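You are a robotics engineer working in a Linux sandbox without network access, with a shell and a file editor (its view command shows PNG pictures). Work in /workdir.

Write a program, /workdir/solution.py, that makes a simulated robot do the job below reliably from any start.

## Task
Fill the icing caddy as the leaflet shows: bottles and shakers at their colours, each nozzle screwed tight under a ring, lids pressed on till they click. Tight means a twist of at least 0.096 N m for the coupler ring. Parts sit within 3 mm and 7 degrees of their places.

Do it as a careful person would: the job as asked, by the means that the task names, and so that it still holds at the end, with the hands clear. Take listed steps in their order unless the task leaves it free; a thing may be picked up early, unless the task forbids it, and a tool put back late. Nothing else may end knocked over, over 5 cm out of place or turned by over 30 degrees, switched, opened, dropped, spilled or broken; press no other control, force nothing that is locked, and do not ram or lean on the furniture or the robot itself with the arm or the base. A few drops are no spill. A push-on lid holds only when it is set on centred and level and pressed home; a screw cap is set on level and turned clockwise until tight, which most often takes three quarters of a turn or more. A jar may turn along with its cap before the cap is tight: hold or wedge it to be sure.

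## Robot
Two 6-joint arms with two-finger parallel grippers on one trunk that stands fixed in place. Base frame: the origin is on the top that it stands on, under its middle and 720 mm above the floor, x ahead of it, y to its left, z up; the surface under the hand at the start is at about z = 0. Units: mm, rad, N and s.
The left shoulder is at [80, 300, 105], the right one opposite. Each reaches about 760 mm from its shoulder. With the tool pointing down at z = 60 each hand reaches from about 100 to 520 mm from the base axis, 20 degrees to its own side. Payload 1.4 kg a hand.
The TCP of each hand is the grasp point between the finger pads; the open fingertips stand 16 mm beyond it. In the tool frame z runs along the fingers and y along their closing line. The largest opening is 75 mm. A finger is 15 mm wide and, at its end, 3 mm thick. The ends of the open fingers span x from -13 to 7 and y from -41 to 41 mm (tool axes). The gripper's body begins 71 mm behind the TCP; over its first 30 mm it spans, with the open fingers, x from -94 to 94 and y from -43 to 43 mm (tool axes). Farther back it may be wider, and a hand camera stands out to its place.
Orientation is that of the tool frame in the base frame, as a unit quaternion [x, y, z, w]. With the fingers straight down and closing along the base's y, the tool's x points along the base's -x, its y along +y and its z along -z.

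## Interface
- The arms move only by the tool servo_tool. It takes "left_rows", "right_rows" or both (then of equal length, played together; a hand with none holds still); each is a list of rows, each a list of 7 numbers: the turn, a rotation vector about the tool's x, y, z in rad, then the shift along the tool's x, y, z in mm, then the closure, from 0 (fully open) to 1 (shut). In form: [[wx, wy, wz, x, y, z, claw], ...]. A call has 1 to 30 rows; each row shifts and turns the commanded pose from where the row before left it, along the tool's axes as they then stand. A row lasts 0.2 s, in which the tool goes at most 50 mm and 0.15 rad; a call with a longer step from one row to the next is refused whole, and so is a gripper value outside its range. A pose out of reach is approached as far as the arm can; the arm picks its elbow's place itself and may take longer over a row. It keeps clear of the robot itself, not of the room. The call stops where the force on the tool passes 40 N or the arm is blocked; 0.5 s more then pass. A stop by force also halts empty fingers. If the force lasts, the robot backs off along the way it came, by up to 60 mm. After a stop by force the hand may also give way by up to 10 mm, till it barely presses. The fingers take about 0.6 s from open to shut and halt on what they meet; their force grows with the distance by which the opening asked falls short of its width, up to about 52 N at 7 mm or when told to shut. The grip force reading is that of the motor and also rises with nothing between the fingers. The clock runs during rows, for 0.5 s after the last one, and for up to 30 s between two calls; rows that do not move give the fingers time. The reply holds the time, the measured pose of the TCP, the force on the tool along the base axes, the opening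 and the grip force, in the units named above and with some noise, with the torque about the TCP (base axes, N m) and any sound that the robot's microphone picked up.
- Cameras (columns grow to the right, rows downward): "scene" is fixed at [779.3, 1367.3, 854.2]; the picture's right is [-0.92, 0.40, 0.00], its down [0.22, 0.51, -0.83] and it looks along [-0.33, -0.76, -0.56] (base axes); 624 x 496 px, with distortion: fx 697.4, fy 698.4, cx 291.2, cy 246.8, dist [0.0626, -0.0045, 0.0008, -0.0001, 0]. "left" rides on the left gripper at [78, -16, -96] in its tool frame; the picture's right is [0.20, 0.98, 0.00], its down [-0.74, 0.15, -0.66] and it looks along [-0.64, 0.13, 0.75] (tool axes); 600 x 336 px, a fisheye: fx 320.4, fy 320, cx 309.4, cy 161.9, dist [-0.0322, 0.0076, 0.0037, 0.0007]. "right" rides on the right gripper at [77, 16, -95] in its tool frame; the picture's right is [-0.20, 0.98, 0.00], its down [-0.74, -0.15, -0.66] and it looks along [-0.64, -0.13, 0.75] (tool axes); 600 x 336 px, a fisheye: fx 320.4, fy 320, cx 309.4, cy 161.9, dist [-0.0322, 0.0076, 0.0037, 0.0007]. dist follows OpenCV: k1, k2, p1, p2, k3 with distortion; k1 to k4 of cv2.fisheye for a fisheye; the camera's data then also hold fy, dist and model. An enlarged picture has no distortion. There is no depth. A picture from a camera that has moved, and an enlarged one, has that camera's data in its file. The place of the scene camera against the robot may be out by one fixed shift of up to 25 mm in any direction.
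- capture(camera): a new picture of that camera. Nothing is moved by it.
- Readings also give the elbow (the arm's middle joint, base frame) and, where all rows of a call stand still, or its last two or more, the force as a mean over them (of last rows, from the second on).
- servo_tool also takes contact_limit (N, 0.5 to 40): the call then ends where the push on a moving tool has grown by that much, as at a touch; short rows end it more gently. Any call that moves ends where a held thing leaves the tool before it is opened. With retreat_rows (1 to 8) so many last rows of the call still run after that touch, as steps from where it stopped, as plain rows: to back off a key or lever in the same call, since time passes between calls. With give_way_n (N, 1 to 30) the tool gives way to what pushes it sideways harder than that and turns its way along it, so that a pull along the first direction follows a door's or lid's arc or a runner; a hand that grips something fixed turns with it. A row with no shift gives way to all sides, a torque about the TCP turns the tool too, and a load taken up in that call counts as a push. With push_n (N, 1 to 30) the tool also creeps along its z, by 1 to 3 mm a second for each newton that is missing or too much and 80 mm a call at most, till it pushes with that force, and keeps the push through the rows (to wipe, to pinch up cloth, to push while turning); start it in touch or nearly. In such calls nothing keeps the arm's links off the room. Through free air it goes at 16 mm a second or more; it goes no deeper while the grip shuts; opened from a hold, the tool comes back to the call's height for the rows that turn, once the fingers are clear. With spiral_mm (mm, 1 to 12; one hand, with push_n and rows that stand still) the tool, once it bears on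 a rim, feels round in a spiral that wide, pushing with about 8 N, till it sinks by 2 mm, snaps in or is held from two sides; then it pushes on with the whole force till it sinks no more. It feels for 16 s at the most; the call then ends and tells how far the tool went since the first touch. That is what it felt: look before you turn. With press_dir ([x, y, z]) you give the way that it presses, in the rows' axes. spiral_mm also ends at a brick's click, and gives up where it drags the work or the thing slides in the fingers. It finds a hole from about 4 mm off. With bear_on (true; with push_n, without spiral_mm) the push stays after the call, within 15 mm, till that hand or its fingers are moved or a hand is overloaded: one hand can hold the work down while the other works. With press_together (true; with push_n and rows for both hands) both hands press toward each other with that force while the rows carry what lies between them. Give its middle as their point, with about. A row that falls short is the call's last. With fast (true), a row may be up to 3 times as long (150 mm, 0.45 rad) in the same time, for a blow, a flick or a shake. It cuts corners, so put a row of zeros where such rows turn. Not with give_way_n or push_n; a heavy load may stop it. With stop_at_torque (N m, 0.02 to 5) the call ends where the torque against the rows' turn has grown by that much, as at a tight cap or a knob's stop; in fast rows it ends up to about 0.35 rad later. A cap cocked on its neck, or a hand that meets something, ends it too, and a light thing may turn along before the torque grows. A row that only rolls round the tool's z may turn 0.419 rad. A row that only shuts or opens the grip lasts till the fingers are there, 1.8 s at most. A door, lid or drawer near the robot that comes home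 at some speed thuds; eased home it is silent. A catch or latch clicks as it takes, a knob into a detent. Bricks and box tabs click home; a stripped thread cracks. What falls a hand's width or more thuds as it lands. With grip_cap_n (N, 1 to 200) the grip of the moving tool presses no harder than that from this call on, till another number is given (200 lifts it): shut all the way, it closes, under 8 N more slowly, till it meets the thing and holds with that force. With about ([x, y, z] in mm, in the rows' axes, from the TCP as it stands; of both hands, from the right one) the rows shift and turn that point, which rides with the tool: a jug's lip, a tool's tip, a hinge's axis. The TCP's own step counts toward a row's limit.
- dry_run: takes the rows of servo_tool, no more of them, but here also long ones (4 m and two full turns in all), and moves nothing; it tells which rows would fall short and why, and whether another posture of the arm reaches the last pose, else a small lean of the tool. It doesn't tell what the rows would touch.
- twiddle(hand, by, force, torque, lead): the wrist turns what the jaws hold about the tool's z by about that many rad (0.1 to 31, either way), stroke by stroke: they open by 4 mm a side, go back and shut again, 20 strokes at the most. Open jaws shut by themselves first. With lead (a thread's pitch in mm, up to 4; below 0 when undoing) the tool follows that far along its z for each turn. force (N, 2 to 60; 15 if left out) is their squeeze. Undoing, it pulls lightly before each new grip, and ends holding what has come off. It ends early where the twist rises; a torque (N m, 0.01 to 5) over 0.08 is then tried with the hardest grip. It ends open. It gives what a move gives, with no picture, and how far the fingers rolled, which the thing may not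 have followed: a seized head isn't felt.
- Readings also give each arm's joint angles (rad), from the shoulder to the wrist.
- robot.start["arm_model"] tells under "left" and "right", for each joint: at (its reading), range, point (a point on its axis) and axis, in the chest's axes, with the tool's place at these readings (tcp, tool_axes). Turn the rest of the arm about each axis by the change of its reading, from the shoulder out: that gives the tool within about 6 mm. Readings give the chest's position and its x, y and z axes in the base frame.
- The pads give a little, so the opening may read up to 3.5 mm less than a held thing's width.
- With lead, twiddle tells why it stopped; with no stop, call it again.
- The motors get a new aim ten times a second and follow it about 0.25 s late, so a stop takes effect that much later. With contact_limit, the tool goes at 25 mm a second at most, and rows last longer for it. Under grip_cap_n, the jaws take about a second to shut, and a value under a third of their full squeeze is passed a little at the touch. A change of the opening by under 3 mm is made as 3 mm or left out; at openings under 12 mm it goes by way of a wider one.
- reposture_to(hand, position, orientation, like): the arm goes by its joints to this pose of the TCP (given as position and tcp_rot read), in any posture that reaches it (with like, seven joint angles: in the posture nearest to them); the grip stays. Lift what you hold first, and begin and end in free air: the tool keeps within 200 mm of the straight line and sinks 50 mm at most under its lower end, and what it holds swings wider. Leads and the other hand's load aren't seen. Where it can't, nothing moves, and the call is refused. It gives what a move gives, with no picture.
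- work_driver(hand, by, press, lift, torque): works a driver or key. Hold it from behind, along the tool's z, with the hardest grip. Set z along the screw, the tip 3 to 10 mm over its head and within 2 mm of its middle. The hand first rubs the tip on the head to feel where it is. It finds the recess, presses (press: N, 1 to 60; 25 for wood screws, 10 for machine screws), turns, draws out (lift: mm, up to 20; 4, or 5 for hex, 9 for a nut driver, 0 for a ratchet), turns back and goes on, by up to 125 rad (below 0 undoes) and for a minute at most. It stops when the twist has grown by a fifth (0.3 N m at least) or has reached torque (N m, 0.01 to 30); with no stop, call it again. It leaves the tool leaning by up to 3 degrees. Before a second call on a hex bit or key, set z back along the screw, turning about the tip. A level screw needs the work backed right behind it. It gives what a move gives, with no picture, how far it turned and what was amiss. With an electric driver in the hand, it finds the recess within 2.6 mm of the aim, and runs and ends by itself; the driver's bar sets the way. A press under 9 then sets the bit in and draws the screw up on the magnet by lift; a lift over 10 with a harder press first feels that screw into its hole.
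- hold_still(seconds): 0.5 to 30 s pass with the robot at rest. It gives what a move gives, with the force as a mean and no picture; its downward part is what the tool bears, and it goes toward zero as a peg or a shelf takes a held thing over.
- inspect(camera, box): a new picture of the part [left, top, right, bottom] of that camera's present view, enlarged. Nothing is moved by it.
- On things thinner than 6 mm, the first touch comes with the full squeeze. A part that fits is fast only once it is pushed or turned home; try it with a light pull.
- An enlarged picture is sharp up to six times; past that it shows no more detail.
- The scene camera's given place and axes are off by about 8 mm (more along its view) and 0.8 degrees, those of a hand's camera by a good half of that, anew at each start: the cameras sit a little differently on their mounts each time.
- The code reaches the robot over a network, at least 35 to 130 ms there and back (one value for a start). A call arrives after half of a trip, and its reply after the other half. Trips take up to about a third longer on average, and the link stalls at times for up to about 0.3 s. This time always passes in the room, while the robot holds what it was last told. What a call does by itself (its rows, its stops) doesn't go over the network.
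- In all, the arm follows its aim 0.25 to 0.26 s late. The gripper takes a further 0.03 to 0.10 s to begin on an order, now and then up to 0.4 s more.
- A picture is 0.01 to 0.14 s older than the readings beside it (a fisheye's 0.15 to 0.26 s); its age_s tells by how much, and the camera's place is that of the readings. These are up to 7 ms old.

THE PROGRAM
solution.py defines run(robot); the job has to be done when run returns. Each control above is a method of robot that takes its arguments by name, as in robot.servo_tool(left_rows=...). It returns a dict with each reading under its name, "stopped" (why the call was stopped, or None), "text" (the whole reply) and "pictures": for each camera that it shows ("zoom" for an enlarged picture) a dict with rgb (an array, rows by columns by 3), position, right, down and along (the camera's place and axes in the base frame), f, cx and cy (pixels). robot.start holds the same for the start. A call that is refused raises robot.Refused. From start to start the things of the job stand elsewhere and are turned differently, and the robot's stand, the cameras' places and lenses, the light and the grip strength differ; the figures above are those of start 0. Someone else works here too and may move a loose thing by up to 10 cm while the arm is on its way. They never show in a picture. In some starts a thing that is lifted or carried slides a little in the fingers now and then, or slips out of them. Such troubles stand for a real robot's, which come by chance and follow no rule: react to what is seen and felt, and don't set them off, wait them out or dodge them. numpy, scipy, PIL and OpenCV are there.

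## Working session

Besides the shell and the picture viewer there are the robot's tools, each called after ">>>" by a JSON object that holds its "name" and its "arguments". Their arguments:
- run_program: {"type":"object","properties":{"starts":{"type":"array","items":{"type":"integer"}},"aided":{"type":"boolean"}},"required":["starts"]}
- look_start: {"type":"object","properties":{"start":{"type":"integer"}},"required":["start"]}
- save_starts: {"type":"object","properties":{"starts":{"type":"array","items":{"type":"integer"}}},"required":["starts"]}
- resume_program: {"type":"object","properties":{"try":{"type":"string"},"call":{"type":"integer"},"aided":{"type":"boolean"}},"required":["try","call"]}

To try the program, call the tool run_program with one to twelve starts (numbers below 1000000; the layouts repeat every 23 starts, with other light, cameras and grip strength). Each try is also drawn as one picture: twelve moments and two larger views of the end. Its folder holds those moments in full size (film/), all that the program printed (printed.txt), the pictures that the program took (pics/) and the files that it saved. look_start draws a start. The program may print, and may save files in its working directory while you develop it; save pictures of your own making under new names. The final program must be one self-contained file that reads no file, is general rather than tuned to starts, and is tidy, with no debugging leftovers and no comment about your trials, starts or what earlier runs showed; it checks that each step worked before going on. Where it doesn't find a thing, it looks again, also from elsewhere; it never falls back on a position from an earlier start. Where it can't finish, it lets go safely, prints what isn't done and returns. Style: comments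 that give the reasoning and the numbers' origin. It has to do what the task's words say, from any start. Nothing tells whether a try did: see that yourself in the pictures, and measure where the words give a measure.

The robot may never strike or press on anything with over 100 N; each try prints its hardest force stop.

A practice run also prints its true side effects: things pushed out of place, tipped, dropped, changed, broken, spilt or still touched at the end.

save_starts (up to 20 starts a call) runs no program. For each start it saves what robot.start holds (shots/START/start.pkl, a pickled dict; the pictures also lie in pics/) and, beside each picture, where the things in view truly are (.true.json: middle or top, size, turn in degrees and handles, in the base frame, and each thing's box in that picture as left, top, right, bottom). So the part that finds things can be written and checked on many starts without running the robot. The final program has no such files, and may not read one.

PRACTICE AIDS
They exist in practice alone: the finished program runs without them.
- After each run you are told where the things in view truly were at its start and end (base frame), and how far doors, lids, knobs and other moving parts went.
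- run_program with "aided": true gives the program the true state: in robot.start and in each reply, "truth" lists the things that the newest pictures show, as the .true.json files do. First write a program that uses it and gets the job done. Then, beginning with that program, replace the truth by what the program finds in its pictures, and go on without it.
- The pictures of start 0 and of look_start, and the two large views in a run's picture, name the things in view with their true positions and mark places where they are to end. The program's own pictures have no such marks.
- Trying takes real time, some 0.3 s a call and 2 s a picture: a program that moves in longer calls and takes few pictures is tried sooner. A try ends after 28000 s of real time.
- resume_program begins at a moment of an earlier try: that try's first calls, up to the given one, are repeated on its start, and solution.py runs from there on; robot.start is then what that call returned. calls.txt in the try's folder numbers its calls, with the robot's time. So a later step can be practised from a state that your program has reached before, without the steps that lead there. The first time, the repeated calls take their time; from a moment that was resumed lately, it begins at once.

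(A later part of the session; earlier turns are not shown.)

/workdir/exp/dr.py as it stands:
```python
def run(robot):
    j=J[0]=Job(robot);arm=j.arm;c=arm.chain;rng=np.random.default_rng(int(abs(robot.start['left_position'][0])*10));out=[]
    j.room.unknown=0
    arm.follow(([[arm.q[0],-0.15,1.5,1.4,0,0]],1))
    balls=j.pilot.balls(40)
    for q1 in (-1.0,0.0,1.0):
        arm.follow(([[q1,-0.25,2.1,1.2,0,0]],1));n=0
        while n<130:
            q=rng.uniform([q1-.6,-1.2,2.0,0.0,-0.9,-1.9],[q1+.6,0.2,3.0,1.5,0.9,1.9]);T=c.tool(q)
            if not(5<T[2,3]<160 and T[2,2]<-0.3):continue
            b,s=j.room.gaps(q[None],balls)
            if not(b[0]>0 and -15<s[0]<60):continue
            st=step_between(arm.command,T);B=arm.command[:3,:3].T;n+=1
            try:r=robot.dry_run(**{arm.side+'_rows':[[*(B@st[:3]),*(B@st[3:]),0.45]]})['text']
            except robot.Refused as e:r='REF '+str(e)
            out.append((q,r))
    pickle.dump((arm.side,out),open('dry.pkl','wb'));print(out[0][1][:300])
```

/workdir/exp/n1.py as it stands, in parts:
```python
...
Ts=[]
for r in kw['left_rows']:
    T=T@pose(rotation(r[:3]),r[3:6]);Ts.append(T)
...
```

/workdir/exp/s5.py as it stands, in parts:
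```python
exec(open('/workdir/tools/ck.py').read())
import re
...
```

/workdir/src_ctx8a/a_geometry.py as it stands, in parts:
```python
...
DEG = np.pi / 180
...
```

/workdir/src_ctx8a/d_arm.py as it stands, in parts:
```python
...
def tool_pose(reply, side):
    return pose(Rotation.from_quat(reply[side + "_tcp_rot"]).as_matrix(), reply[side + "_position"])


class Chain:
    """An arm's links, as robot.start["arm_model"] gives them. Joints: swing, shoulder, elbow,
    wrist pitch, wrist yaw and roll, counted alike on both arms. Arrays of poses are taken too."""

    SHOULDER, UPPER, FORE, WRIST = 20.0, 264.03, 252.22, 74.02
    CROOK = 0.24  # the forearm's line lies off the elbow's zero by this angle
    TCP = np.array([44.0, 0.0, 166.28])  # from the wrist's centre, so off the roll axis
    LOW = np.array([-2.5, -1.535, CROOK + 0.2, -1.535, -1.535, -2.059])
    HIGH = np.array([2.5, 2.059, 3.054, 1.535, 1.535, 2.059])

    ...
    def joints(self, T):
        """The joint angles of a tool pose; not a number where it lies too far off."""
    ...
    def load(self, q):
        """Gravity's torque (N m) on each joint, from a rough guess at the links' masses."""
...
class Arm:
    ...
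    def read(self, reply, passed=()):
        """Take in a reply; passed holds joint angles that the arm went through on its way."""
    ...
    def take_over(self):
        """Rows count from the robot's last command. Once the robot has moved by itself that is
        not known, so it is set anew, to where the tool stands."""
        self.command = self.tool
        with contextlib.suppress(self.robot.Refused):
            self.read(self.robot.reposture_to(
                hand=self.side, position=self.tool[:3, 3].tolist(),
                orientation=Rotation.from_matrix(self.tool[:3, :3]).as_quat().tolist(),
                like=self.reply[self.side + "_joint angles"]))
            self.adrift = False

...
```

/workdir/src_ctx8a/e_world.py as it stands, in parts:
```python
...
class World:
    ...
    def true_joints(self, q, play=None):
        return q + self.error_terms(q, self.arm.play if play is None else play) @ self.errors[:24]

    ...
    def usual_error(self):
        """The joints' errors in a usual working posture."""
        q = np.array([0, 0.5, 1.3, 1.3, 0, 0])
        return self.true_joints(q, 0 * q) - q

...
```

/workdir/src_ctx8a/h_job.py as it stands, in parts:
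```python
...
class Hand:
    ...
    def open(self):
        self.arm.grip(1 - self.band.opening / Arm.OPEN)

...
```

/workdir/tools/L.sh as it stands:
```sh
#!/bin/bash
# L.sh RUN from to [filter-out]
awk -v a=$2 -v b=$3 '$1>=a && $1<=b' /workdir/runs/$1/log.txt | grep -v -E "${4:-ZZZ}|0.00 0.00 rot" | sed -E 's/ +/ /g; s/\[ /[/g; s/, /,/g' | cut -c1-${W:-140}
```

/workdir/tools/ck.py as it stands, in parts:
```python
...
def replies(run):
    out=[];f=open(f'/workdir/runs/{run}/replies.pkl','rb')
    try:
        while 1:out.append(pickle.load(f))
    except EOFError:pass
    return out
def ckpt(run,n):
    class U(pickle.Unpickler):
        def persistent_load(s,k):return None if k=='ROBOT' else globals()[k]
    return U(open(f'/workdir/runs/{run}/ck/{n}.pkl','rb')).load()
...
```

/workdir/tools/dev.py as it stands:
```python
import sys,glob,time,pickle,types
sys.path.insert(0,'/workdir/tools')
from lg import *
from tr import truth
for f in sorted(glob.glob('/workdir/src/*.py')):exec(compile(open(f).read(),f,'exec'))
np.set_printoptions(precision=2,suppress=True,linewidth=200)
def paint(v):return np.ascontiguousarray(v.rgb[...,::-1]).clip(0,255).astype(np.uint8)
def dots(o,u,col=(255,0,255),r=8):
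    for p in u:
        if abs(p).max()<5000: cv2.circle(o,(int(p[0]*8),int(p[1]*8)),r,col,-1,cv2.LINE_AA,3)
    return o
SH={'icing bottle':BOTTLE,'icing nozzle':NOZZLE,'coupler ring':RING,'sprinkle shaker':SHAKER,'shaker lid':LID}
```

```bash
cd /workdir; cat exp/devlog.py exp/main.py; cat tools/ck.py; for s in 47 57 58 59 60 61 64; do echo "== $s"; cat runs/033_start$s/printed.txt | head -20; done
```

```text
import pickle,time,os,sys,traceback,re
np.set_printoptions(precision=1,suppress=True,linewidth=200)
OUT=open('log.txt','w');J=[None];NCALL=[0];NF=[0]
def say(*a):print(NCALL[0],*a,file=OUT,flush=True)
def nm(t):return t.kind.name if t.kind else type(t.shape).__name__
def dg(m):return 'rot %s xyz %s'%(m[:3]/DEG,m[3:])
def snap(name,view,fit):
    o=np.ascontiguousarray(view.rgb[...,::-1]).clip(0,255).astype(np.uint8)
    for T,col in((fit.guess,(255,128,0)),(fit.pose,(255,0,255))):
        for p in view.pixel(fit.outline(T)[0]):cv2.circle(o,(int(p[0]*8),int(p[1]*8)),7,col,-1,cv2.LINE_AA,3)
    os.makedirs('fits',exist_ok=True);NF[0]+=1;cv2.imwrite('fits/%03d_%s_%d.jpg'%(NCALL[0],name,NF[0]),o)
def short(r):
    s=J[0].arm.side;extra=[l for l in r['text'].split('\n') if not re.match(r'(left|right|chest|time)[_ :]',l)]
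    return 't %s F %s M %s open %s gf %s %s %s'%(r.get('time'),r[s+'_wrist_force'],r[s+'_moment'],r[s+'_opening'],r[s+'_grip_force'],r['stopped'] or '',' | '.join(extra))
class Abort(BaseException):pass
NT=[0];MAXT=[5]
def log(tag,*a):
    W=J[0].world
    if tag=='TROUBLE':
        NT[0]+=1
        if not isinstance(a[0],Trouble):say(traceback.format_exc());NT[0]+=2
        if NT[0]>MAXT[0]:say('TROUBLE',a[0]);raise Abort
    if tag=='checkpoint':checkpoint(J[0])
    elif tag=='fit':
        t,f,v=a
        if f.shown>0:say('  fit',nm(t),'%.2f %.2f'%(f.score,f.shown),dg(step_between(f.guess,f.pose)))
        if f.shown>.05 and (W.held or f.score<.45):snap(nm(t),v,f)
    elif tag=='guess':
        k,f,v,c=a;say('    guess',k.name,int(lean(W.pose(W.camera)@f.pose)/DEG),'%.2f %.2f'%(f.score,f.shown),None if c is None else (c*100).round())
    elif tag=='found':
        t,f,v=a;say('found',nm(t),apply(t.local,UP*t.shape.height/2),int(lean(t.local)/DEG),'%.2f'%f.score,(t.colour*100).round());snap('found',v,f)
    elif tag=='move':say('  move',((J[0].arm.q-a[1])*1000).round(),short(a[0]))
    elif tag=='plan':
        band,tool,halt,thing,place=a[1];say('PLAN',place.name,'%.1f'%a[0],'at',thing.local[:3,3],'lean',int(lean(thing.local)/DEG),'w',band.width,'q',W.chain.joints(tool).round(2).tolist(),'tilt',180-int(lean(tool)/DEG),'halt',None if halt is None else (halt[:3,3],int(lean(halt)/DEG)))
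    elif tag in('pickmiss','hover','seated'):say(tag,dg(a[0]))
    elif tag=='pushed':say(tag,dg(a[0]))
    elif tag=='placed':say(tag,a[0],dg(a[1]))
    elif tag in('grip','reply'):say(tag,short(a[0]))
    elif tag=='down':say(tag,a[0][:3,3],int(lean(a[0])/DEG))
    else:say(tag,*[round(float(x),2) if isinstance(x,(float,np.floating)) else x for x in a])
class Rec:
    def __init__(s,r):s.r=r;s.start=r.start;s.Refused=r.Refused;s.f=open('replies.pkl','wb');pickle.dump(r.start,s.f)
    def __getattr__(s,name):
        def call(**kw):
            rep=getattr(s.r,name)(**kw);NCALL[0]+=1
            lite=dict(rep,pictures={k:{a:b for a,b in p.items() if a!='rgb'} for k,p in rep.get('pictures',{}).items()})
            pickle.dump((name,kw,lite),s.f);s.f.flush();return rep
        return call
def _names():return {id(v):k for k,v in _G.items() if isinstance(v,(type,Solid,Kind))}
_G=globals()
def checkpoint(j):
    names=_names();os.makedirs('ck',exist_ok=True)
    class P(pickle.Pickler):
        def persistent_id(s,o):return 'ROBOT' if isinstance(o,Rec) else names.get(id(o)) if getattr(o,'__module__','').startswith('<') else None
    with open('ck/%d.pkl'%NCALL[0],'wb') as f:P(f).dump(j)
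    say('CHECKPOINT',NCALL[0])
def resumed(robot):
    if robot.start.get('time',0)<1:return None
    run,n=open('/workdir/exp/resume.txt').read().split();NCALL[0]=int(n)
    class U(pickle.Unpickler):
        def persistent_load(s,k):return robot if k=='ROBOT' else _G[k]
    return U(open(f'/workdir/runs/{run}/ck/{n}.pkl','rb')).load()
def run(robot):
    robot=Rec(robot);j=J[0]=resumed(robot)
    if j and not hasattr(j.room,'paper'):j.room.paper=np.zeros(241) #PATCH
    try:
        if not j:j=J[0]=Job(robot);j.begin();say('cpu',time.process_time(),{k.name:len(j.world.all(k)) for k in KINDS})
        say('caddy',j.world.caddy.local[:3,3],bearing(j.world.caddy.local[:3,0])/DEG)
        j.work()
        j.finish()
        say('caddy',j.world.caddy.local[:3,3],bearing(j.world.caddy.local[:3,0])/DEG)
    except Abort:print('ABORT')
    except Exception:
        say(traceback.format_exc());print('CRASH',traceback.format_exc()[-300:])
    print('undone',len([p.name for p in j.places if not p.done]),'cpu',int(time.process_time()))
# helpers: load a checkpoint and replies of a run
import os
exec(open('/workdir/tools/dev.py').read())
def log(*a):pass
def replies(run):
    out=[];f=open(f'/workdir/runs/{run}/replies.pkl','rb')
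    try:
        while 1:out.append(pickle.load(f))
    except EOFError:pass
    return out
def ckpt(run,n):
    class U(pickle.Unpickler):
        def persistent_load(s,k):return None if k=='ROBOT' else globals()[k]
    return U(open(f'/workdir/runs/{run}/ck/{n}.pkl','rb')).load()
def pictures(run):
    """call number -> picture dict with rgb"""
    import glob
    R=replies(run);files=sorted(glob.glob(f'/workdir/runs/{run}/pics/*_zoom.png'),key=lambda p:int(os.path.basename(p).split('_')[0]))
    calls=[i for i,r in enumerate(R) if i and r[0]=='inspect'];F=dict(zip(calls,files))
    return R,lambda n:dict(R[n][2]['pictures']['zoom'],rgb=cv2.imread(F[n])[...,::-1].copy())
== 47
the arm met something on its way
the arm met something on its way
the fingers cannot be brought to a bottle
the fingers cannot be brought to a ring
the fingers cannot be brought to a ring
the fingers cannot be brought to a ring
ABORT
undone 10 cpu 38
== 57
the bottle is not to be seen in the fingers
a bottle slipped out of the fingers
the ring is not to be seen in the fingers
the ring is not to be seen in the fingers
the ring is not to be seen in the fingers
the ring is not to be seen in the fingers
ABORT
undone 10 cpu 55
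== 58
the fingers cannot be brought to a bottle
the fingers cannot be brought to a bottle
the ring is not to be seen in the fingers
the ring is not to be seen in the fingers
the ring is not to be seen in the fingers
the ring is not to be seen in the fingers
ABORT
undone 9 cpu 47
== 59
the fingers cannot be brought to a bottle
a bottle is no longer where it was
the fingers cannot be brought to a bottle
the arm met something on its way
the fingers cannot be brought to a bottle
the fingers cannot be brought to a bottle
ABORT
undone 16 cpu 51
== 60
the arm met something on its way
the arm met something on its way
the arm met something on its way
the arm met something on its way
the arm met something on its way
the fingers cannot be brought to a bottle
ABORT
undone 15 cpu 41
== 61
no lid is to be found within reach
no lid is to be found within reach
undone 1 cpu 53
== 64
a bottle slipped out of the fingers
a bottle is no longer where it was
no bottle is to be found within reach
no bottle is to be found within reach
the place of the red shaker is not as it should be
the place of the red shaker is not as it should be
ABORT
undone 9 cpu 203
```

```bash
cd /workdir; W=220 tools/L.sh 033_start60 95 185 "fit|guess"
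```

```text
95 move [2. -1. 2. 4. 10. 5.] t 129.5 F [2.2,-0.6,2.3] M [0.01,0.05,0.03] open 37.0 gf 0.4 
96 pickmiss rot [-0.3 0.4 -0.5] xyz [-3.3 -2.3 -1.8]
97 move [-1. -1. -19. 15. -1. -4.] t 132.2 F [1.1,-0.2,0.2] M [0.02,-0.03,0.0] open 37.0 gf 0.1 
98 pickmiss rot [0. -0.4 0.2] xyz [-0.7 -0.6 6.2]
99 move [-1. 4. -5. 2. -1. 1.] t 134.9 F [3.3,-0.1,3.0] M [0.01,0.03,0.0] open 37.0 gf 0.2 
100 pickmiss rot [-0.1 0.1 0. ] xyz [-0.8 0. -1.7]
101 grip t 136.6 F [2.4,0.4,0.7] M [0.04,-0.03,0.07] open 23.5 gf 20.3 
102 move [-1. -6. 25. -7. -1. 0.] t 139.6 F [-3.8,-1.3,-2.1] M [-0.02,0.01,0.0] open 23.4 gf 26.7 
103 route 7 20.25
104 move [2. 30. -5. 12. 2. 2.] t 142.6 F [4.1,0.5,-0.2] M [-0.02,0.01,0.06] open 23.4 gf 27.0 
106 move [2. 3. 9. -5. -5. 1.] t 144.7 F [2.1,0.9,0.2] M [-0.01,0.0,-0.03] open 23.4 gf 27.0 
107 move [2. -0. -11. 10. 2. 2.] t 146.7 F [1.2,0.8,4.2] M [-0.04,0.15,-0.04] open 23.4 gf 26.8 
107 down [539.7 290.2 6.5] 0
110 move [1. -5. 6. -7. 1. 1.] t 151.0 F [-3.1,-0.7,-2.4] M [-0.02,0.02,-0.01] open 36.5 gf 0.1 
111 CHECKPOINT 111
111 colours [0.49,0.47,0.02,0.48,0.17,0.68,0.49,0.03,0.02,0.57,0.49,0.18,0.38,0.2,0.36,0.51]
111 colours [0.49,0.47,0.02,0.48,0.17,0.68,0.49,0.03,0.02,0.57,0.49,0.18,0.38,0.2,0.36,0.51]
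111 PLAN pink bottle 1.6 at [539.8 290.3 6. ] lean 0 w 40 q [-0.02,0.85,0.89,1.21,-0.12,-0.5] tilt 14 halt None
111 route 4 23.61
112 move [1. -0. 3. -159. -3. 5.] t 155.0 F [-3.8,0.0,-1.4] M [-0.02,-0.28,-0.04] open 52.5 gf 0.1 
112 TROUBLE the arm met something on its way
114 move [-2. 6. -2. -6. 3. 1.] t 159.2 F [3.5,0.2,1.7] M [-0.01,-0.01,-0.02] open 52.5 gf 0.0 
114 route 14 116.46
115 move [0. -8. -2. 26. -7. 3.] t 162.4 F [2.0,-0.6,1.6] M [0.07,0.01,0.02] open 0.0 gf 42.2 
116 CHECKPOINT 116
116 colours [0.49,0.47,0.02,0.48,0.17,0.68,0.49,0.03,0.02,0.57,0.49,0.18,0.38,0.2,0.36,0.51]
116 colours [0.49,0.47,0.02,0.48,0.17,0.68,0.49,0.03,0.02,0.57,0.49,0.18,0.38,0.2,0.36,0.51]
116 PLAN pink bottle 1.9 at [539.8 290.3 6. ] lean 0 w 40 q [-0.02,0.89,0.82,1.33,0.21,1.04] tilt 14 halt None
116 route 18 22.67
117 move [-5. -19. 13. -168. -3. -1.] t 168.9 F [-2.6,0.0,-2.3] M [-0.05,-0.26,0.05] open 51.8 gf 0.1 
117 TROUBLE the arm met something on its way
119 move [-4. 16. -49. -5. 2. -4.] t 173.1 F [3.5,0.5,0.3] M [-0.02,0.01,0.0] open 51.8 gf 0.0 
119 route 13 115.12
120 move [0. -9. -4. 14. 12. -5.] t 176.7 F [0.7,-1.7,0.4] M [-0.02,0.03,-0.01] open 0.0 gf 0.0 
121 CHECKPOINT 121
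121 colours [0.49,0.47,0.02,0.48,0.17,0.68,0.49,0.03,0.02,0.57,0.49,0.18,0.38,0.2,0.36,0.51]
121 colours [0.49,0.47,0.02,0.48,0.17,0.68,0.49,0.03,0.02,0.57,0.49,0.18,0.38,0.2,0.36,0.51]
121 PLAN pink bottle 4.0 at [539.6 290.6 6. ] lean 0 w 40 q [0.15,0.7,1.22,1.15,0.23,-1.94] tilt 14 halt None
121 route 22 25.47
123 move [-2. -7. 14. -8. -1. 7.] t 186.5 F [0.5,-0.4,0.1] M [0.01,0.02,-0.01] open 51.5 gf 0.0 
125 move [-1. 4. 5. -9. -1. 2.] t 188.4 F [2.9,0.0,1.6] M [0.0,0.03,-0.02] open 51.5 gf 0.0 
126 move [-3. 5. 1. -4. -1. -6.] t 191.2 F [0.9,-0.3,0.6] M [0.0,0.04,0.03] open 51.5 gf 0.0 
127 pickmiss rot [0. 0.4 0.3] xyz [1.2 0.5 -3.1]
128 move [-1. 2. 13. -8. -5. 0.] t 193.9 F [0.4,-1.4,1.3] M [0.0,0.0,0.04] open 51.5 gf 0.0 
129 pickmiss rot [0.3 0.6 -0. ] xyz [-1.9 0.6 -4.2]
130 move [-1. -5. -1. -3. -2. -2.] t 196.7 F [1.2,0.4,1.0] M [0.05,0.04,0.04] open 51.5 gf 0.1 
131 pickmiss rot [0.2 -0.3 0.1] xyz [1. 0.1 2.9]
132 grip t 198.2 F [0.3,0.3,3.6] M [0.13,0.14,0.05] open 39.8 gf 20.7 
133 move [-3. -2. 19. -11. -0. -2.] t 200.2 F [0.1,-0.3,-3.0] M [-0.02,-0.06,0.01] open 39.8 gf 20.3 
135 route 23 15.18
138 move [-1. 1. -5. 8. 7. -3.] t 215.2 F [3.1,-0.6,-0.5] M [-0.02,0.05,0.01] open 39.5 gf 53.1 
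140 move [-2. -2. 4. 3. 6. 2.] t 218.0 F [0.2,-0.6,-0.9] M [0.04,0.01,0.01] open 39.5 gf 53.2 
141 hover rot [-0.4 0.4 -0.1] xyz [-2. -2.4 27.4]
142 move [-1. 7. -0. -1. 2. -1.] t 220.8 F [-0.1,-0.2,-0.2] M [0.01,-0.02,0.0] open 39.5 gf 53.6 
143 hover rot [0.1 0.5 0. ] xyz [-0.4 0. 24.1]
144 move [-4. 4. -18. 20. 0. -3.] t 224.2 F [-1.1,-0.5,3.2] M [-0.05,0.18,-0.01] open 39.5 gf 53.6 
145 pushed rot [0.2 -0.1 -0.1] xyz [1.1 0. -0.6]
148 move [5. -6. -8. -4. 1. 5.] t 229.1 F [0.4,-0.7,-1.4] M [0.01,-0.04,0.03] open 51.5 gf 0.2 
149 placed [True,True] rot [-0.2 -0.7 -90.1] xyz [0.1 -0.2 -1. ]
149 CHECKPOINT 149
149 colours [0.47,0.02,0.48,0.68,0.49,0.03,0.2,0.36,0.51]
149 colours [0.47,0.02,0.48,0.68,0.49,0.03,0.2,0.36,0.51]
149 PLAN orange bottle 9.7 at [667.3 418.5 5.9] lean 0 w 24.6 q [0.21,0.98,0.69,0.76,0.1,0.11] tilt 42 halt (array([483.2,448.2,6. ]),0)
149 route 15 21.14
151 move [2. -6. 53. -15. -1. -1.] t 237.3 F [-2.4,-1.1,0.2] M [0.0,0.08,-0.02] open 36.5 gf 0.0 
153 move [-3. -24. 19. -17. -2. -2.] t 240.2 F [-4.2,-2.6,-1.1] M [0.01,-0.01,0.03] open 36.5 gf 0.0 
154 move [-0. 7. -16. 12. 3. 4.] t 243.6 F [-1.2,-0.7,0.5] M [-0.04,-0.02,-0.02] open 36.5 gf 0.1 
155 pickmiss rot [0. 0. 0.2] xyz [-0.4 -0.2 0.8]
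156 grip t 245.1 F [-4.3,-1.9,0.3] M [0.03,-0.01,0.02] open 23.5 gf 21.2 
157 move [3. -5. -2. 11. -0. -0.] t 248.1 F [-1.3,-0.2,-2.5] M [-0.01,-0.03,-0.04] open 23.5 gf 21.6 
158 route 11 9.0
159 move [3. 16. -14. 22. -3. 3.] t 251.5 F [1.9,0.8,-0.7] M [-0.03,0.03,-0.05] open 23.5 gf 21.3 
161 move [-2. 0. 7. 5. 2. -2.] t 253.6 F [1.5,0.7,-1.2] M [-0.01,0.01,-0.04] open 23.5 gf 20.9 
162 move [0. 1. -7. -2. -5. 0.] t 255.6 F [0.1,-0.3,2.2] M [-0.04,0.13,0.0] open 23.5 gf 21.1 
162 down [485. 450. 5.4] 0
165 move [-3. -4. -4. -19. -2. 0.] t 259.9 F [0.0,0.7,-2.0] M [0.01,-0.03,0.0] open 36.5 gf 0.0 
166 CHECKPOINT 166
166 colours [0.47,0.02,0.48,0.68,0.49,0.03,0.2,0.36,0.51]
166 colours [0.47,0.02,0.48,0.68,0.49,0.03,0.2,0.36,0.51]
166 PLAN orange bottle 1.2 at [484.1 450.1 6. ] lean 0 w 40 q [0.3,0.81,0.95,1.3,0.08,0.72] tilt 7 halt None
166 route 7 23.94
167 move [0. -8. 6. -121. -5. -2.] t 264.6 F [-4.0,-0.7,-2.0] M [0.11,-0.19,0.02] open 52.5 gf 0.1 
167 TROUBLE the arm met something on its way
169 move [0. -13. -18. -99. -8. 3.] t 268.9 F [2.5,0.4,0.1] M [0.03,-0.17,-0.01] open 52.5 gf 0.0 
169 route 16 123.67
171 move [0. -9. -0. -8. -0. -1.] t 274.1 F [1.4,-1.3,1.4] M [-0.03,0.05,0.03] open 0.6 gf 0.1 
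172 CHECKPOINT 172
172 colours [0.47,0.02,0.48,0.68,0.49,0.03,0.2,0.36,0.51]
172 colours [0.47,0.02,0.48,0.68,0.49,0.03,0.2,0.36,0.51]
172 PLAN orange bottle 1.2 at [484.1 450.1 6. ] lean 0 w 40 q [0.38,0.81,0.95,1.3,-0.09,-0.77] tilt 7 halt None
172 route 16 24.39
174 move [-4. 21. 12. -114. -4. -1.] t 282.9 F [-1.3,-1.1,-2.1] M [0.06,-0.2,-0.01] open 52.0 gf 0.0 
174 TROUBLE the arm met something on its way
176 move [-4. 3. 7. -96. 2. -0.] t 287.1 F [-1.0,-1.4,-1.9] M [0.06,-0.15,0.04] open 52.0 gf 0.1 
176 route 20 134.72
177 move [2. -3. -1. 8. -13. 4.] t 290.9 F [2.9,0.5,2.2] M [0.07,0.01,-0.02] open 0.0 gf 33.1 
178 CHECKPOINT 178
178 colours [0.47,0.02,0.48,0.68,0.49,0.03,0.2,0.36,0.51]
178 colours [0.47,0.02,0.48,0.68,0.49,0.03,0.2,0.36,0.51]
178 PLAN orange bottle 10.0 at [484.2 450.2 6. ] lean 0 w 40 q [0.41,0.96,0.71,1.49,-0.01,-0.75] tilt 1 halt None
178 route 19 25.28
179 move [-2. 27. -6. -103. -7. -1.] t 296.1 F [-1.2,-1.0,-0.8] M [0.05,-0.24,0.0] open 52.2 gf 0.1 
179 TROUBLE the arm met something on its way
181 move [-1. 12. -53. -105. 7. -0.] t 300.4 F [2.2,0.6,0.5] M [0.13,-0.15,-0.02] open 52.2 gf 0.1 
181 route 20 147.21
183 move [-5. 3. -11. 5. -2. -6.] t 305.0 F [2.4,-0.7,1.8] M [0.03,0.03,0.01] open 0.0 gf 42.4 
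184 CHECKPOINT 184
184 colours [0.47,0.02,0.48,0.68,0.49,0.03,0.2,0.36,0.51]
184 colours [0.47,0.02,0.48,0.68,0.49,0.03,0.2,0.36,0.51]
184 PLAN orange bottle 10.1 at [484.3 450.2 6. ] lean 0 w 40 q [0.28,0.97,0.69,1.5,-0.0,0.7] tilt 1 halt None
184 route 19 23.35
185 move [-3. 9. 22. -105. -4. 2.] t 310.6 F [0.3,0.1,-0.5] M [0.01,-0.17,0.02] open 51.8 gf 0.0 
```

```bash
cd /workdir; export OPENBLAS_NUM_THREADS=1; cat > exp/t60.py <<'E'
exec(open('/workdir/tools/ck.py').read())
np.set_printoptions(precision=3,suppress=True,linewidth=200)
for s in (60,47,59,49,51,54,55,57,58,61,64,67):
    R=replies('033_start%d'%s)
    st=R[0]
    side='left' if any('left_rows' in r[1] for r in R[1:30]) else 'right'
    m=st['arm_model'][side]
    print(s,side,[ (round(j['range'][0],3),round(j['range'][1],3)) for j in m['joints']] if 'joints' in m else m.keys())
    Q=np.array([r[2][side+'_joint angles'] for r in R[1:] if side+'_joint angles' in r[2]])
    print('   max',Q.max(0),'min',Q.min(0))
E
timeout 300 python3 exp/t60.py
```

```text
60 left dict_keys(['at', 'range', 'point', 'axis', 'slides', 'tcp', 'tool_axes'])
   max [1.326 1.068 0.    2.229 1.415 2.18  2.019] min [-1.15  -0.876  0.     0.433  0.148  0.709 -1.841]
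47 left dict_keys(['at', 'range', 'point', 'axis', 'slides', 'tcp', 'tool_axes'])
   max [1.101 1.093 0.    2.396 1.482 2.213 1.929] min [-0.81  -0.262  0.     0.429  0.007  0.7   -1.941]
59 left dict_keys(['at', 'range', 'point', 'axis', 'slides', 'tcp', 'tool_axes'])
   max [0.717 1.213 0.    2.262 1.517 2.124 2.002] min [-1.152 -0.154  0.     0.361 -0.096  0.721 -0.717]
49 left dict_keys(['at', 'range', 'point', 'axis', 'slides', 'tcp', 'tool_axes'])
   max [1.218 1.103 0.    2.62  1.517 1.784 2.   ] min [-1.089 -0.585  0.     0.398 -0.133  0.707 -2.007]
51 left dict_keys(['at', 'range', 'point', 'axis', 'slides', 'tcp', 'tool_axes'])
   max [1.36  1.096 0.    2.384 1.506 1.78  2.011] min [-1.089 -0.244  0.     0.475  0.068  0.73  -2.021]
54 left dict_keys(['at', 'range', 'point', 'axis', 'slides', 'tcp', 'tool_axes'])
   max [1.248 1.079 0.    2.496 1.515 1.791 2.005] min [-1.094 -0.353  0.     0.454 -0.143  0.672 -2.019]
55 left dict_keys(['at', 'range', 'point', 'axis', 'slides', 'tcp', 'tool_axes'])
   max [1.243 1.089 0.    2.468 1.517 1.78  2.023] min [-1.084 -0.316  0.     0.461 -0.178  0.67  -1.976]
57 left dict_keys(['at', 'range', 'point', 'axis', 'slides', 'tcp', 'tool_axes'])
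   max [1.183 1.126 0.    2.48  1.529 2.351 1.847] min [-1.089 -0.468  0.     0.449 -0.112  0.506 -1.431]
58 left dict_keys(['at', 'range', 'point', 'axis', 'slides', 'tcp', 'tool_axes'])
   max [1.187 1.112 0.    2.402 1.534 2.019 1.777] min [-1.08  -0.267  0.     0.415 -0.239  0.735 -1.936]
61 left dict_keys(['at', 'range', 'point', 'axis', 'slides', 'tcp', 'tool_axes'])
   max [1.293 1.075 0.    2.541 1.515 1.819 2.004] min [-1.087 -0.487  0.     0.456  0.065  0.761 -2.023]
64 left dict_keys(['at', 'range', 'point', 'axis', 'slides', 'tcp', 'tool_axes'])
   max [2.19  1.147 0.    2.557 1.527 1.95  2.037] min [-2.25  -0.913  0.     0.349 -0.307  0.482 -2.009]
67 left dict_keys(['at', 'range', 'point', 'axis', 'slides', 'tcp', 'tool_axes'])
   max [2.286 1.059 0.    2.574 1.518 1.841 2.007] min [-2.061 -1.072  0.     0.469 -0.075  0.449 -1.99 ]
```

```bash
cd /workdir; export OPENBLAS_NUM_THREADS=1; cat > exp/t60.py <<'E'
exec(open('/workdir/tools/ck.py').read())
np.set_printoptions(precision=3,suppress=True,linewidth=200)
for s in (60,47,59,49,51,54,55,57,58,61,64,67):
    R=replies('033_start%d'%s)
    st=R[0]
    side='left'
    m=st['arm_model'][side]
    print(s,np.round(m['range'],3).tolist(), m['slides'], np.round(m['at'],3))
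R=replies('033_start60')
for n in (112,117,167,169,174,176,179,181,185):
    print(n,R[n][0],R[n][2]['left_joint angles'], R[n][2]['left_position'], R[n][2]['left_elbow'])
print(R[112][2]['text'])
E
timeout 300 python3 exp/t60.py
```

```text
60 [[-2.583, 3.019], [-1.536, 2.059], [0.0, 0.0], [0.035, 3.054], [-1.536, 1.536], [0.035, 3.107], [-2.059, 2.059]] [False, False, False, False, False, False, False] [-1.089  0.39   0.     1.472  1.292  1.581 -1.07 ]
47 [[-2.583, 3.019], [-1.536, 2.059], [0.0, 0.0], [0.035, 3.054], [-1.536, 1.536], [0.035, 3.107], [-2.059, 2.059]] [False, False, False, False, False, False, False] [0.011 0.441 0.    1.338 1.369 1.554 0.017]
59 [[-2.583, 3.019], [-1.536, 2.059], [0.0, 0.0], [0.035, 3.054], [-1.536, 1.536], [0.035, 3.107], [-2.059, 2.059]] [False, False, False, False, False, False, False] [-1.092  0.389  0.     1.42   1.329  1.578 -1.07 ]
49 [[-2.583, 3.019], [-1.536, 2.059], [0.0, 0.0], [0.035, 3.054], [-1.536, 1.536], [0.035, 3.107], [-2.059, 2.059]] [False, False, False, False, False, False, False] [-1.087  0.389  0.     1.428  1.327  1.577 -1.072]
51 [[-2.583, 3.019], [-1.536, 2.059], [0.0, 0.0], [0.035, 3.054], [-1.536, 1.536], [0.035, 3.107], [-2.059, 2.059]] [False, False, False, False, False, False, False] [-1.087  0.389  0.     1.431  1.329  1.58  -1.071]
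54 [[-2.583, 3.019], [-1.536, 2.059], [0.0, 0.0], [0.035, 3.054], [-1.536, 1.536], [0.035, 3.107], [-2.059, 2.059]] [False, False, False, False, False, False, False] [-1.089  0.389  0.     1.418  1.338  1.577 -1.067]
55 [[-2.583, 3.019], [-1.536, 2.059], [0.0, 0.0], [0.035, 3.054], [-1.536, 1.536], [0.035, 3.107], [-2.059, 2.059]] [False, False, False, False, False, False, False] [-1.09   0.389  0.     1.434  1.32   1.582 -1.069]
57 [[-2.583, 3.019], [-1.536, 2.059], [0.0, 0.0], [0.035, 3.054], [-1.536, 1.536], [0.035, 3.107], [-2.059, 2.059]] [False, False, False, False, False, False, False] [-1.09   0.39   0.     1.433  1.319  1.577 -1.071]
58 [[-2.583, 3.019], [-1.536, 2.059], [0.0, 0.0], [0.035, 3.054], [-1.536, 1.536], [0.035, 3.107], [-2.059, 2.059]] [False, False, False, False, False, False, False] [-1.09   0.368  0.     1.416  1.356  1.578 -1.069]
61 [[-2.583, 3.019], [-1.536, 2.059], [0.0, 0.0], [0.035, 3.054], [-1.536, 1.536], [0.035, 3.107], [-2.059, 2.059]] [False, False, False, False, False, False, False] [-1.089  0.39   0.     1.416  1.339  1.58  -1.072]
64 [[-2.583, 3.019], [-1.536, 2.059], [0.0, 0.0], [0.035, 3.054], [-1.536, 1.536], [0.035, 3.107], [-2.059, 2.059]] [False, False, False, False, False, False, False] [-1.088  0.391  0.     1.424  1.322  1.578 -1.071]
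67 [[-2.583, 3.019], [-1.536, 2.059], [0.0, 0.0], [0.035, 3.054], [-1.536, 1.536], [0.035, 3.107], [-2.059, 2.059]] [False, False, False, False, False, False, False] [-1.09   0.391  0.     1.413  1.339  1.578 -1.067]
112 servo_tool [0.021, 0.922, 0.0, 0.466, 1.292, 1.663, 0.55] [594.6, 281.8, 135.5] [289.9, 295.0, 264.9]
117 servo_tool [0.035, 0.887, 0.0, 0.508, 1.328, 1.328, -0.981] [591.4, 276.5, 140.8] [284.1, 291.8, 271.8]
167 servo_tool [-0.297, 0.845, 0.0, 0.592, 1.386, 1.471, -0.668] [530.5, 455.1, 131.9] [268.0, 364.0, 279.9]
169 servo_tool [-0.295, 0.803, 0.0, 0.445, 1.361, 1.487, -0.667] [550.0, 462.7, 197.1] [260.8, 361.0, 287.9]
174 servo_tool [-0.363, 0.867, 0.0, 0.606, 1.395, 1.639, 0.82] [531.3, 456.5, 118.3] [266.9, 377.9, 276.0]
176 servo_tool [-0.36, 0.831, 0.0, 0.503, 1.365, 1.634, 0.82] [550.5, 461.1, 167.7] [261.0, 375.9, 283.0]
179 servo_tool [-0.398, 0.871, 0.0, 0.6, 1.4, 1.545, 0.796] [529.5, 458.5, 120.3] [265.1, 385.9, 275.1]
181 servo_tool [-0.398, 0.845, 0.0, 0.433, 1.363, 1.531, 0.798] [556.2, 467.2, 183.9] [260.1, 384.0, 279.9]
185 servo_tool [-0.262, 0.859, 0.0, 0.621, 1.396, 1.555, -0.641] [524.8, 448.8, 118.5] [271.9, 356.9, 278.0]
time: 155.0
left_position: [594.6, 281.8, 135.5]
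left_tcp_rot: [-0.264, 0.935, -0.021, 0.234]
left_wrist_force: [-3.8, 0.0, -1.4]
left_mean force: [-3.49, 0.2, -1.89]
left_moment: [-0.02, -0.28, -0.04]
left_opening: 52.5
left_grip_force: 0.1
left_joint angles: [0.021, 0.922, 0.0, 0.466, 1.292, 1.663, 0.55]
left_elbow: [289.9, 295.0, 264.9]
right_position: [388.8, -219.1, 121.9]
right_tcp_rot: [-0.004, 1.0, 0.006, -0.01]
right_wrist_force: [0.7, -0.1, 0.3]
right_mean force: [0.13, 0.06, 0.03]
right_moment: [-0.05, 0.0, 0.0]
right_opening: 75.0
right_grip_force: 0.1
right_joint angles: [0.208, 0.445, 0.0, 1.293, 1.419, 1.555, 0.201]
right_elbow: [190.9, -272.1, 343.0]
left joints allow a turn about the tool's z of: [0.175, -1.396]
chest position: [-0.1, -0.0, 105.0]
chest axes: [[1.0, 0.0, 0.0], [0.0, 1.0, 0.0], [0.0, 0.0, 1.0]]
```

View /workdir/runs/033_start60/film.png

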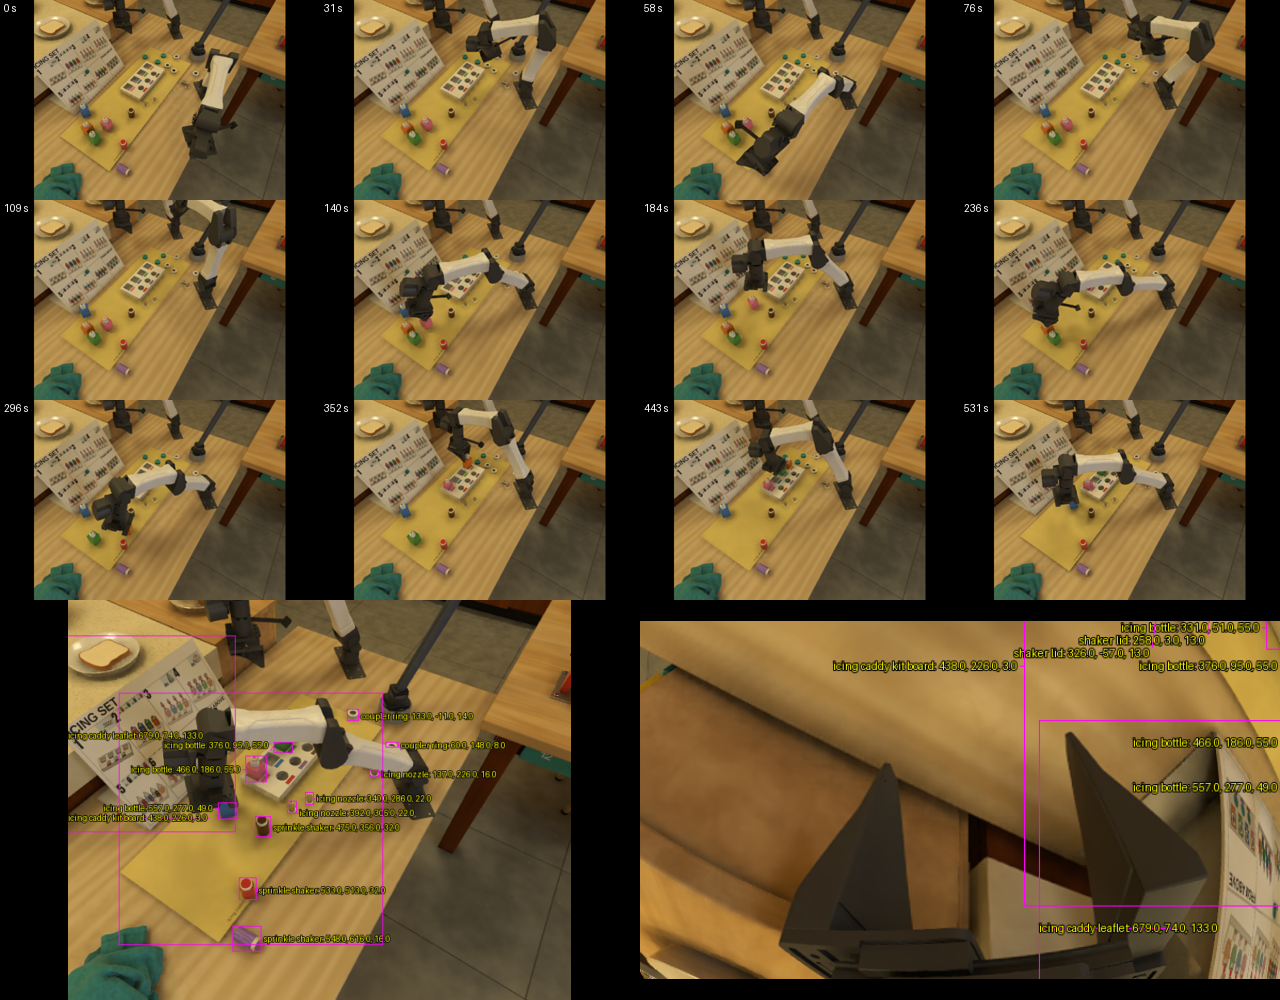

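```bash
cd /workdir; export OPENBLAS_NUM_THREADS=1; cat > exp/t60.py <<'E'
exec(open('/workdir/tools/ck.py').read())
import glob
np.set_printoptions(precision=2,suppress=True,linewidth=200)
for run in sorted(glob.glob('/workdir/runs/03[23]_*')):
    run=run.split('/')[-1]
    n=max(int(os.path.basename(p)[:-4]) for p in glob.glob(f'/workdir/runs/{run}/ck/*.pkl'))
    j=ckpt(run,n);W=j.world
    R=replies(run);side=j.arm.side
    Q=np.array([j.arm.chain.joints(tool_pose(r[2],side)) for r in R[1:] if side+'_tcp_rot' in r[2]])
    T=np.array([W.true_joints(q,0*q) for q in Q])
    print(run,'off',W.errors[:6]/DEG,'bend',W.errors[7:11]/DEG,'usual',W.usual_error()/DEG,'max read q4 %.3f true %.3f'%(np.nanmax(Q[:,3]),np.nanmax(T[:,3])))
j=ckpt('033_start60',184);W=j.world;R=replies('033_start60')
for n in (112,117,167,169,174,176,179,181,185):
    q=j.arm.chain.joints(tool_pose(R[n][2],'left'))
    print(n,q,W.true_joints(q,0*q),W.chain.load(q),R[n][2]['left_mean force'],R[n][2]['left_moment'])
E
timeout 300 python3 exp/t60.py
```

```text
032_start16 off [-0.51  0.25 -0.34 -3.57  0.73 -3.7 ] bend [0.04 0.08 0.26 0.76] usual [-0.51  0.65  0.07 -3.49  0.76 -3.78] max read q4 1.524 true 1.464
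032_start17 off [-0.09  0.33 -0.61 -1.12  0.12  1.56] bend [0.04 0.12 0.18 1.15] usual [-0.07  0.69 -0.04 -1.16  0.14  1.52] max read q4 1.526 true 1.507
032_start19 off [-0.18  0.82 -0.41  0.88 -2.89  0.67] bend [0.03 0.05 0.48 1.28] usual [-0.19  1.18 -0.06  0.96 -2.9   0.67] max read q4 1.525 true 1.541
032_start2 off [ 0.1   0.55 -0.04  0.39 -0.47  1.15] bend [0.03 0.06 0.54 1.08] usual [ 0.1   0.92  0.35  0.47 -0.47  1.15] max read q4 1.517 true 1.525
032_start6 off [-0.26  0.32 -0.76 -0.4  -2.37  1.21] bend [0.03 0.16 0.16 1.06] usual [-0.26  0.6   0.01 -0.44 -2.32  1.26] max read q4 1.513 true 1.506
032_start7 off [-0.23  0.77 -0.49 -1.54  1.05  0.11] bend [0.05 0.05 0.39 1.46] usual [-0.22  1.18 -0.3  -1.56  0.95  0.13] max read q4 1.514 true 1.486
033_start47 off [ 0.12 -0.05 -0.2   3.45  0.22  0.59] bend [0.04 0.07 0.46 1.18] usual [0.12 0.39 0.21 3.51 0.17 0.58] max read q4 1.483 true 1.544
033_start49 off [-0.37 -0.05 -0.45  1.21 -2.32 -1.26] bend [0.05 0.11 0.24 0.83] usual [-0.42  0.4   0.05  1.14 -2.22 -1.21] max read q4 1.519 true 1.540
033_start51 off [-0.17  0.81 -0.18  2.63 -1.31 -1.75] bend [0.04 0.1  0.26 1.13] usual [-0.14  1.15  0.32  2.53 -1.3  -1.74] max read q4 1.507 true 1.552
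033_start54 off [-0.04 -0.01 -0.18  1.79 -1.53  0.66] bend [0.04 0.04 0.36 1.  ] usual [-0.06  0.32 -0.01  1.69 -1.44  0.7 ] max read q4 1.512 true 1.543
033_start55 off [-0.34  0.79 -0.39  0.21 -1.34 -1.44] bend [0.04 0.09 0.26 0.81] usual [-0.33  1.09  0.06  0.21 -1.28 -1.46] max read q4 1.517 true 1.521
033_start57 off [ 0.04 -0.14 -0.75  0.33  1.09  0.62] bend [0.04 0.16 0.14 0.62] usual [ 0.04  0.15 -0.01  0.34  1.13  0.61] max read q4 1.524 true 1.531
033_start58 off [-0.31  0.94 -1.07 -4.9   1.55  0.21] bend [-0.    0.02  0.1   0.49] usual [-0.31  0.83 -1.05 -4.95  1.59  0.24] max read q4 1.536 true 1.450
033_start59 off [-0.33  0.42 -1.22 -3.88 -0.24  1.16] bend [0.02 0.05 0.4  0.55] usual [-0.33  0.57 -0.97 -3.84 -0.21  1.08] max read q4 1.516 true 1.450
033_start60 off [ 0.22  0.96 -0.06  3.87 -1.63  2.93] bend [0.04 0.11 0.42 0.87] usual [ 0.22  1.3   0.5   3.92 -1.63  2.93] max read q4 1.416 true 1.486
033_start61 off [-0.02  0.35 -0.51  1.18  0.37 -0.65] bend [0.04 0.13 0.41 1.25] usual [-0.02  0.71  0.14  1.22  0.38 -0.66] max read q4 1.517 true 1.538
033_start64 off [ 0.1   0.6  -1.12 -1.41  1.1   2.76] bend [0.03 0.07 0.22 0.37] usual [ 0.1   0.84 -0.77 -1.4   1.18  2.72] max read q4 1.527 true 1.502
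033_start67 off [-0.28  1.06 -0.51  1.17  1.64 -1.99] bend [0.01 0.07 0.35 0.85] usual [-0.32  1.19 -0.21  1.14  1.68 -1.94] max read q4 1.518 true 1.538
112 [-0.02  0.92  0.48  1.28 -0.09 -0.55] [-0.02  0.94  0.49  1.36 -0.12 -0.5 ] [-0.02 11.27  4.88  0.62  0.02  0.  ] [-3.49, 0.2, -1.89] [-0.02, -0.28, -0.04]
117 [-0.04  0.89  0.51  1.33  0.24  0.98] [-0.03  0.91  0.52  1.4   0.21  1.03] [-0.02 11.07  4.83  0.56 -0.06 -0.  ] [-4.13, -0.25, -2.45] [-0.05, -0.26, 0.05]
167 [0.3  0.84 0.59 1.39 0.1  0.67] [0.3  0.86 0.6  1.46 0.07 0.72] [ 0.04 10.79  4.78  0.44 -0.02 -0.  ] [-3.74, -1.08, -2.27] [0.11, -0.19, 0.02]
169 [0.3  0.8  0.45 1.36 0.08 0.67] [0.3  0.82 0.46 1.43 0.05 0.72] [ 0.04 10.39  4.64  0.7  -0.02 -0.01] [2.43, 0.83, 0.43] [0.03, -0.17, -0.01]
174 [ 0.36  0.87  0.61  1.39 -0.07 -0.82] [ 0.37  0.89  0.62  1.46 -0.1  -0.77] [ 0.06 10.92  4.79  0.38  0.01  0.  ] [-1.7, -0.67, -1.16] [0.06, -0.2, -0.01]
176 [ 0.36  0.83  0.5   1.37 -0.06 -0.82] [ 0.36  0.85  0.51  1.44 -0.09 -0.77] [ 0.05 10.67  4.73  0.59  0.    0.01] [-1.04, -0.4, -1.7] [0.06, -0.15, 0.04]
179 [ 0.4   0.87  0.6   1.4   0.03 -0.8 ] [ 0.4   0.89  0.61  1.47 -0.01 -0.75] [ 0.06 10.94  4.78  0.37 -0.02  0.  ] [-1.03, -0.77, -0.88] [0.05, -0.24, 0.0]
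181 [ 0.4   0.85  0.42  1.37  0.04 -0.8 ] [ 0.4   0.87  0.44  1.44  0.01 -0.75] [ 0.06 10.7   4.66  0.66 -0.03  0.01] [2.41, 0.62, 0.01] [0.13, -0.15, -0.02]
185 [0.26 0.86 0.62 1.4  0.02 0.64] [ 0.27  0.88  0.63  1.47 -0.01  0.69] [ 0.04 10.87  4.78  0.37  0.   -0.  ] [0.13, -0.11, -0.23] [0.01, -0.17, 0.02]
```

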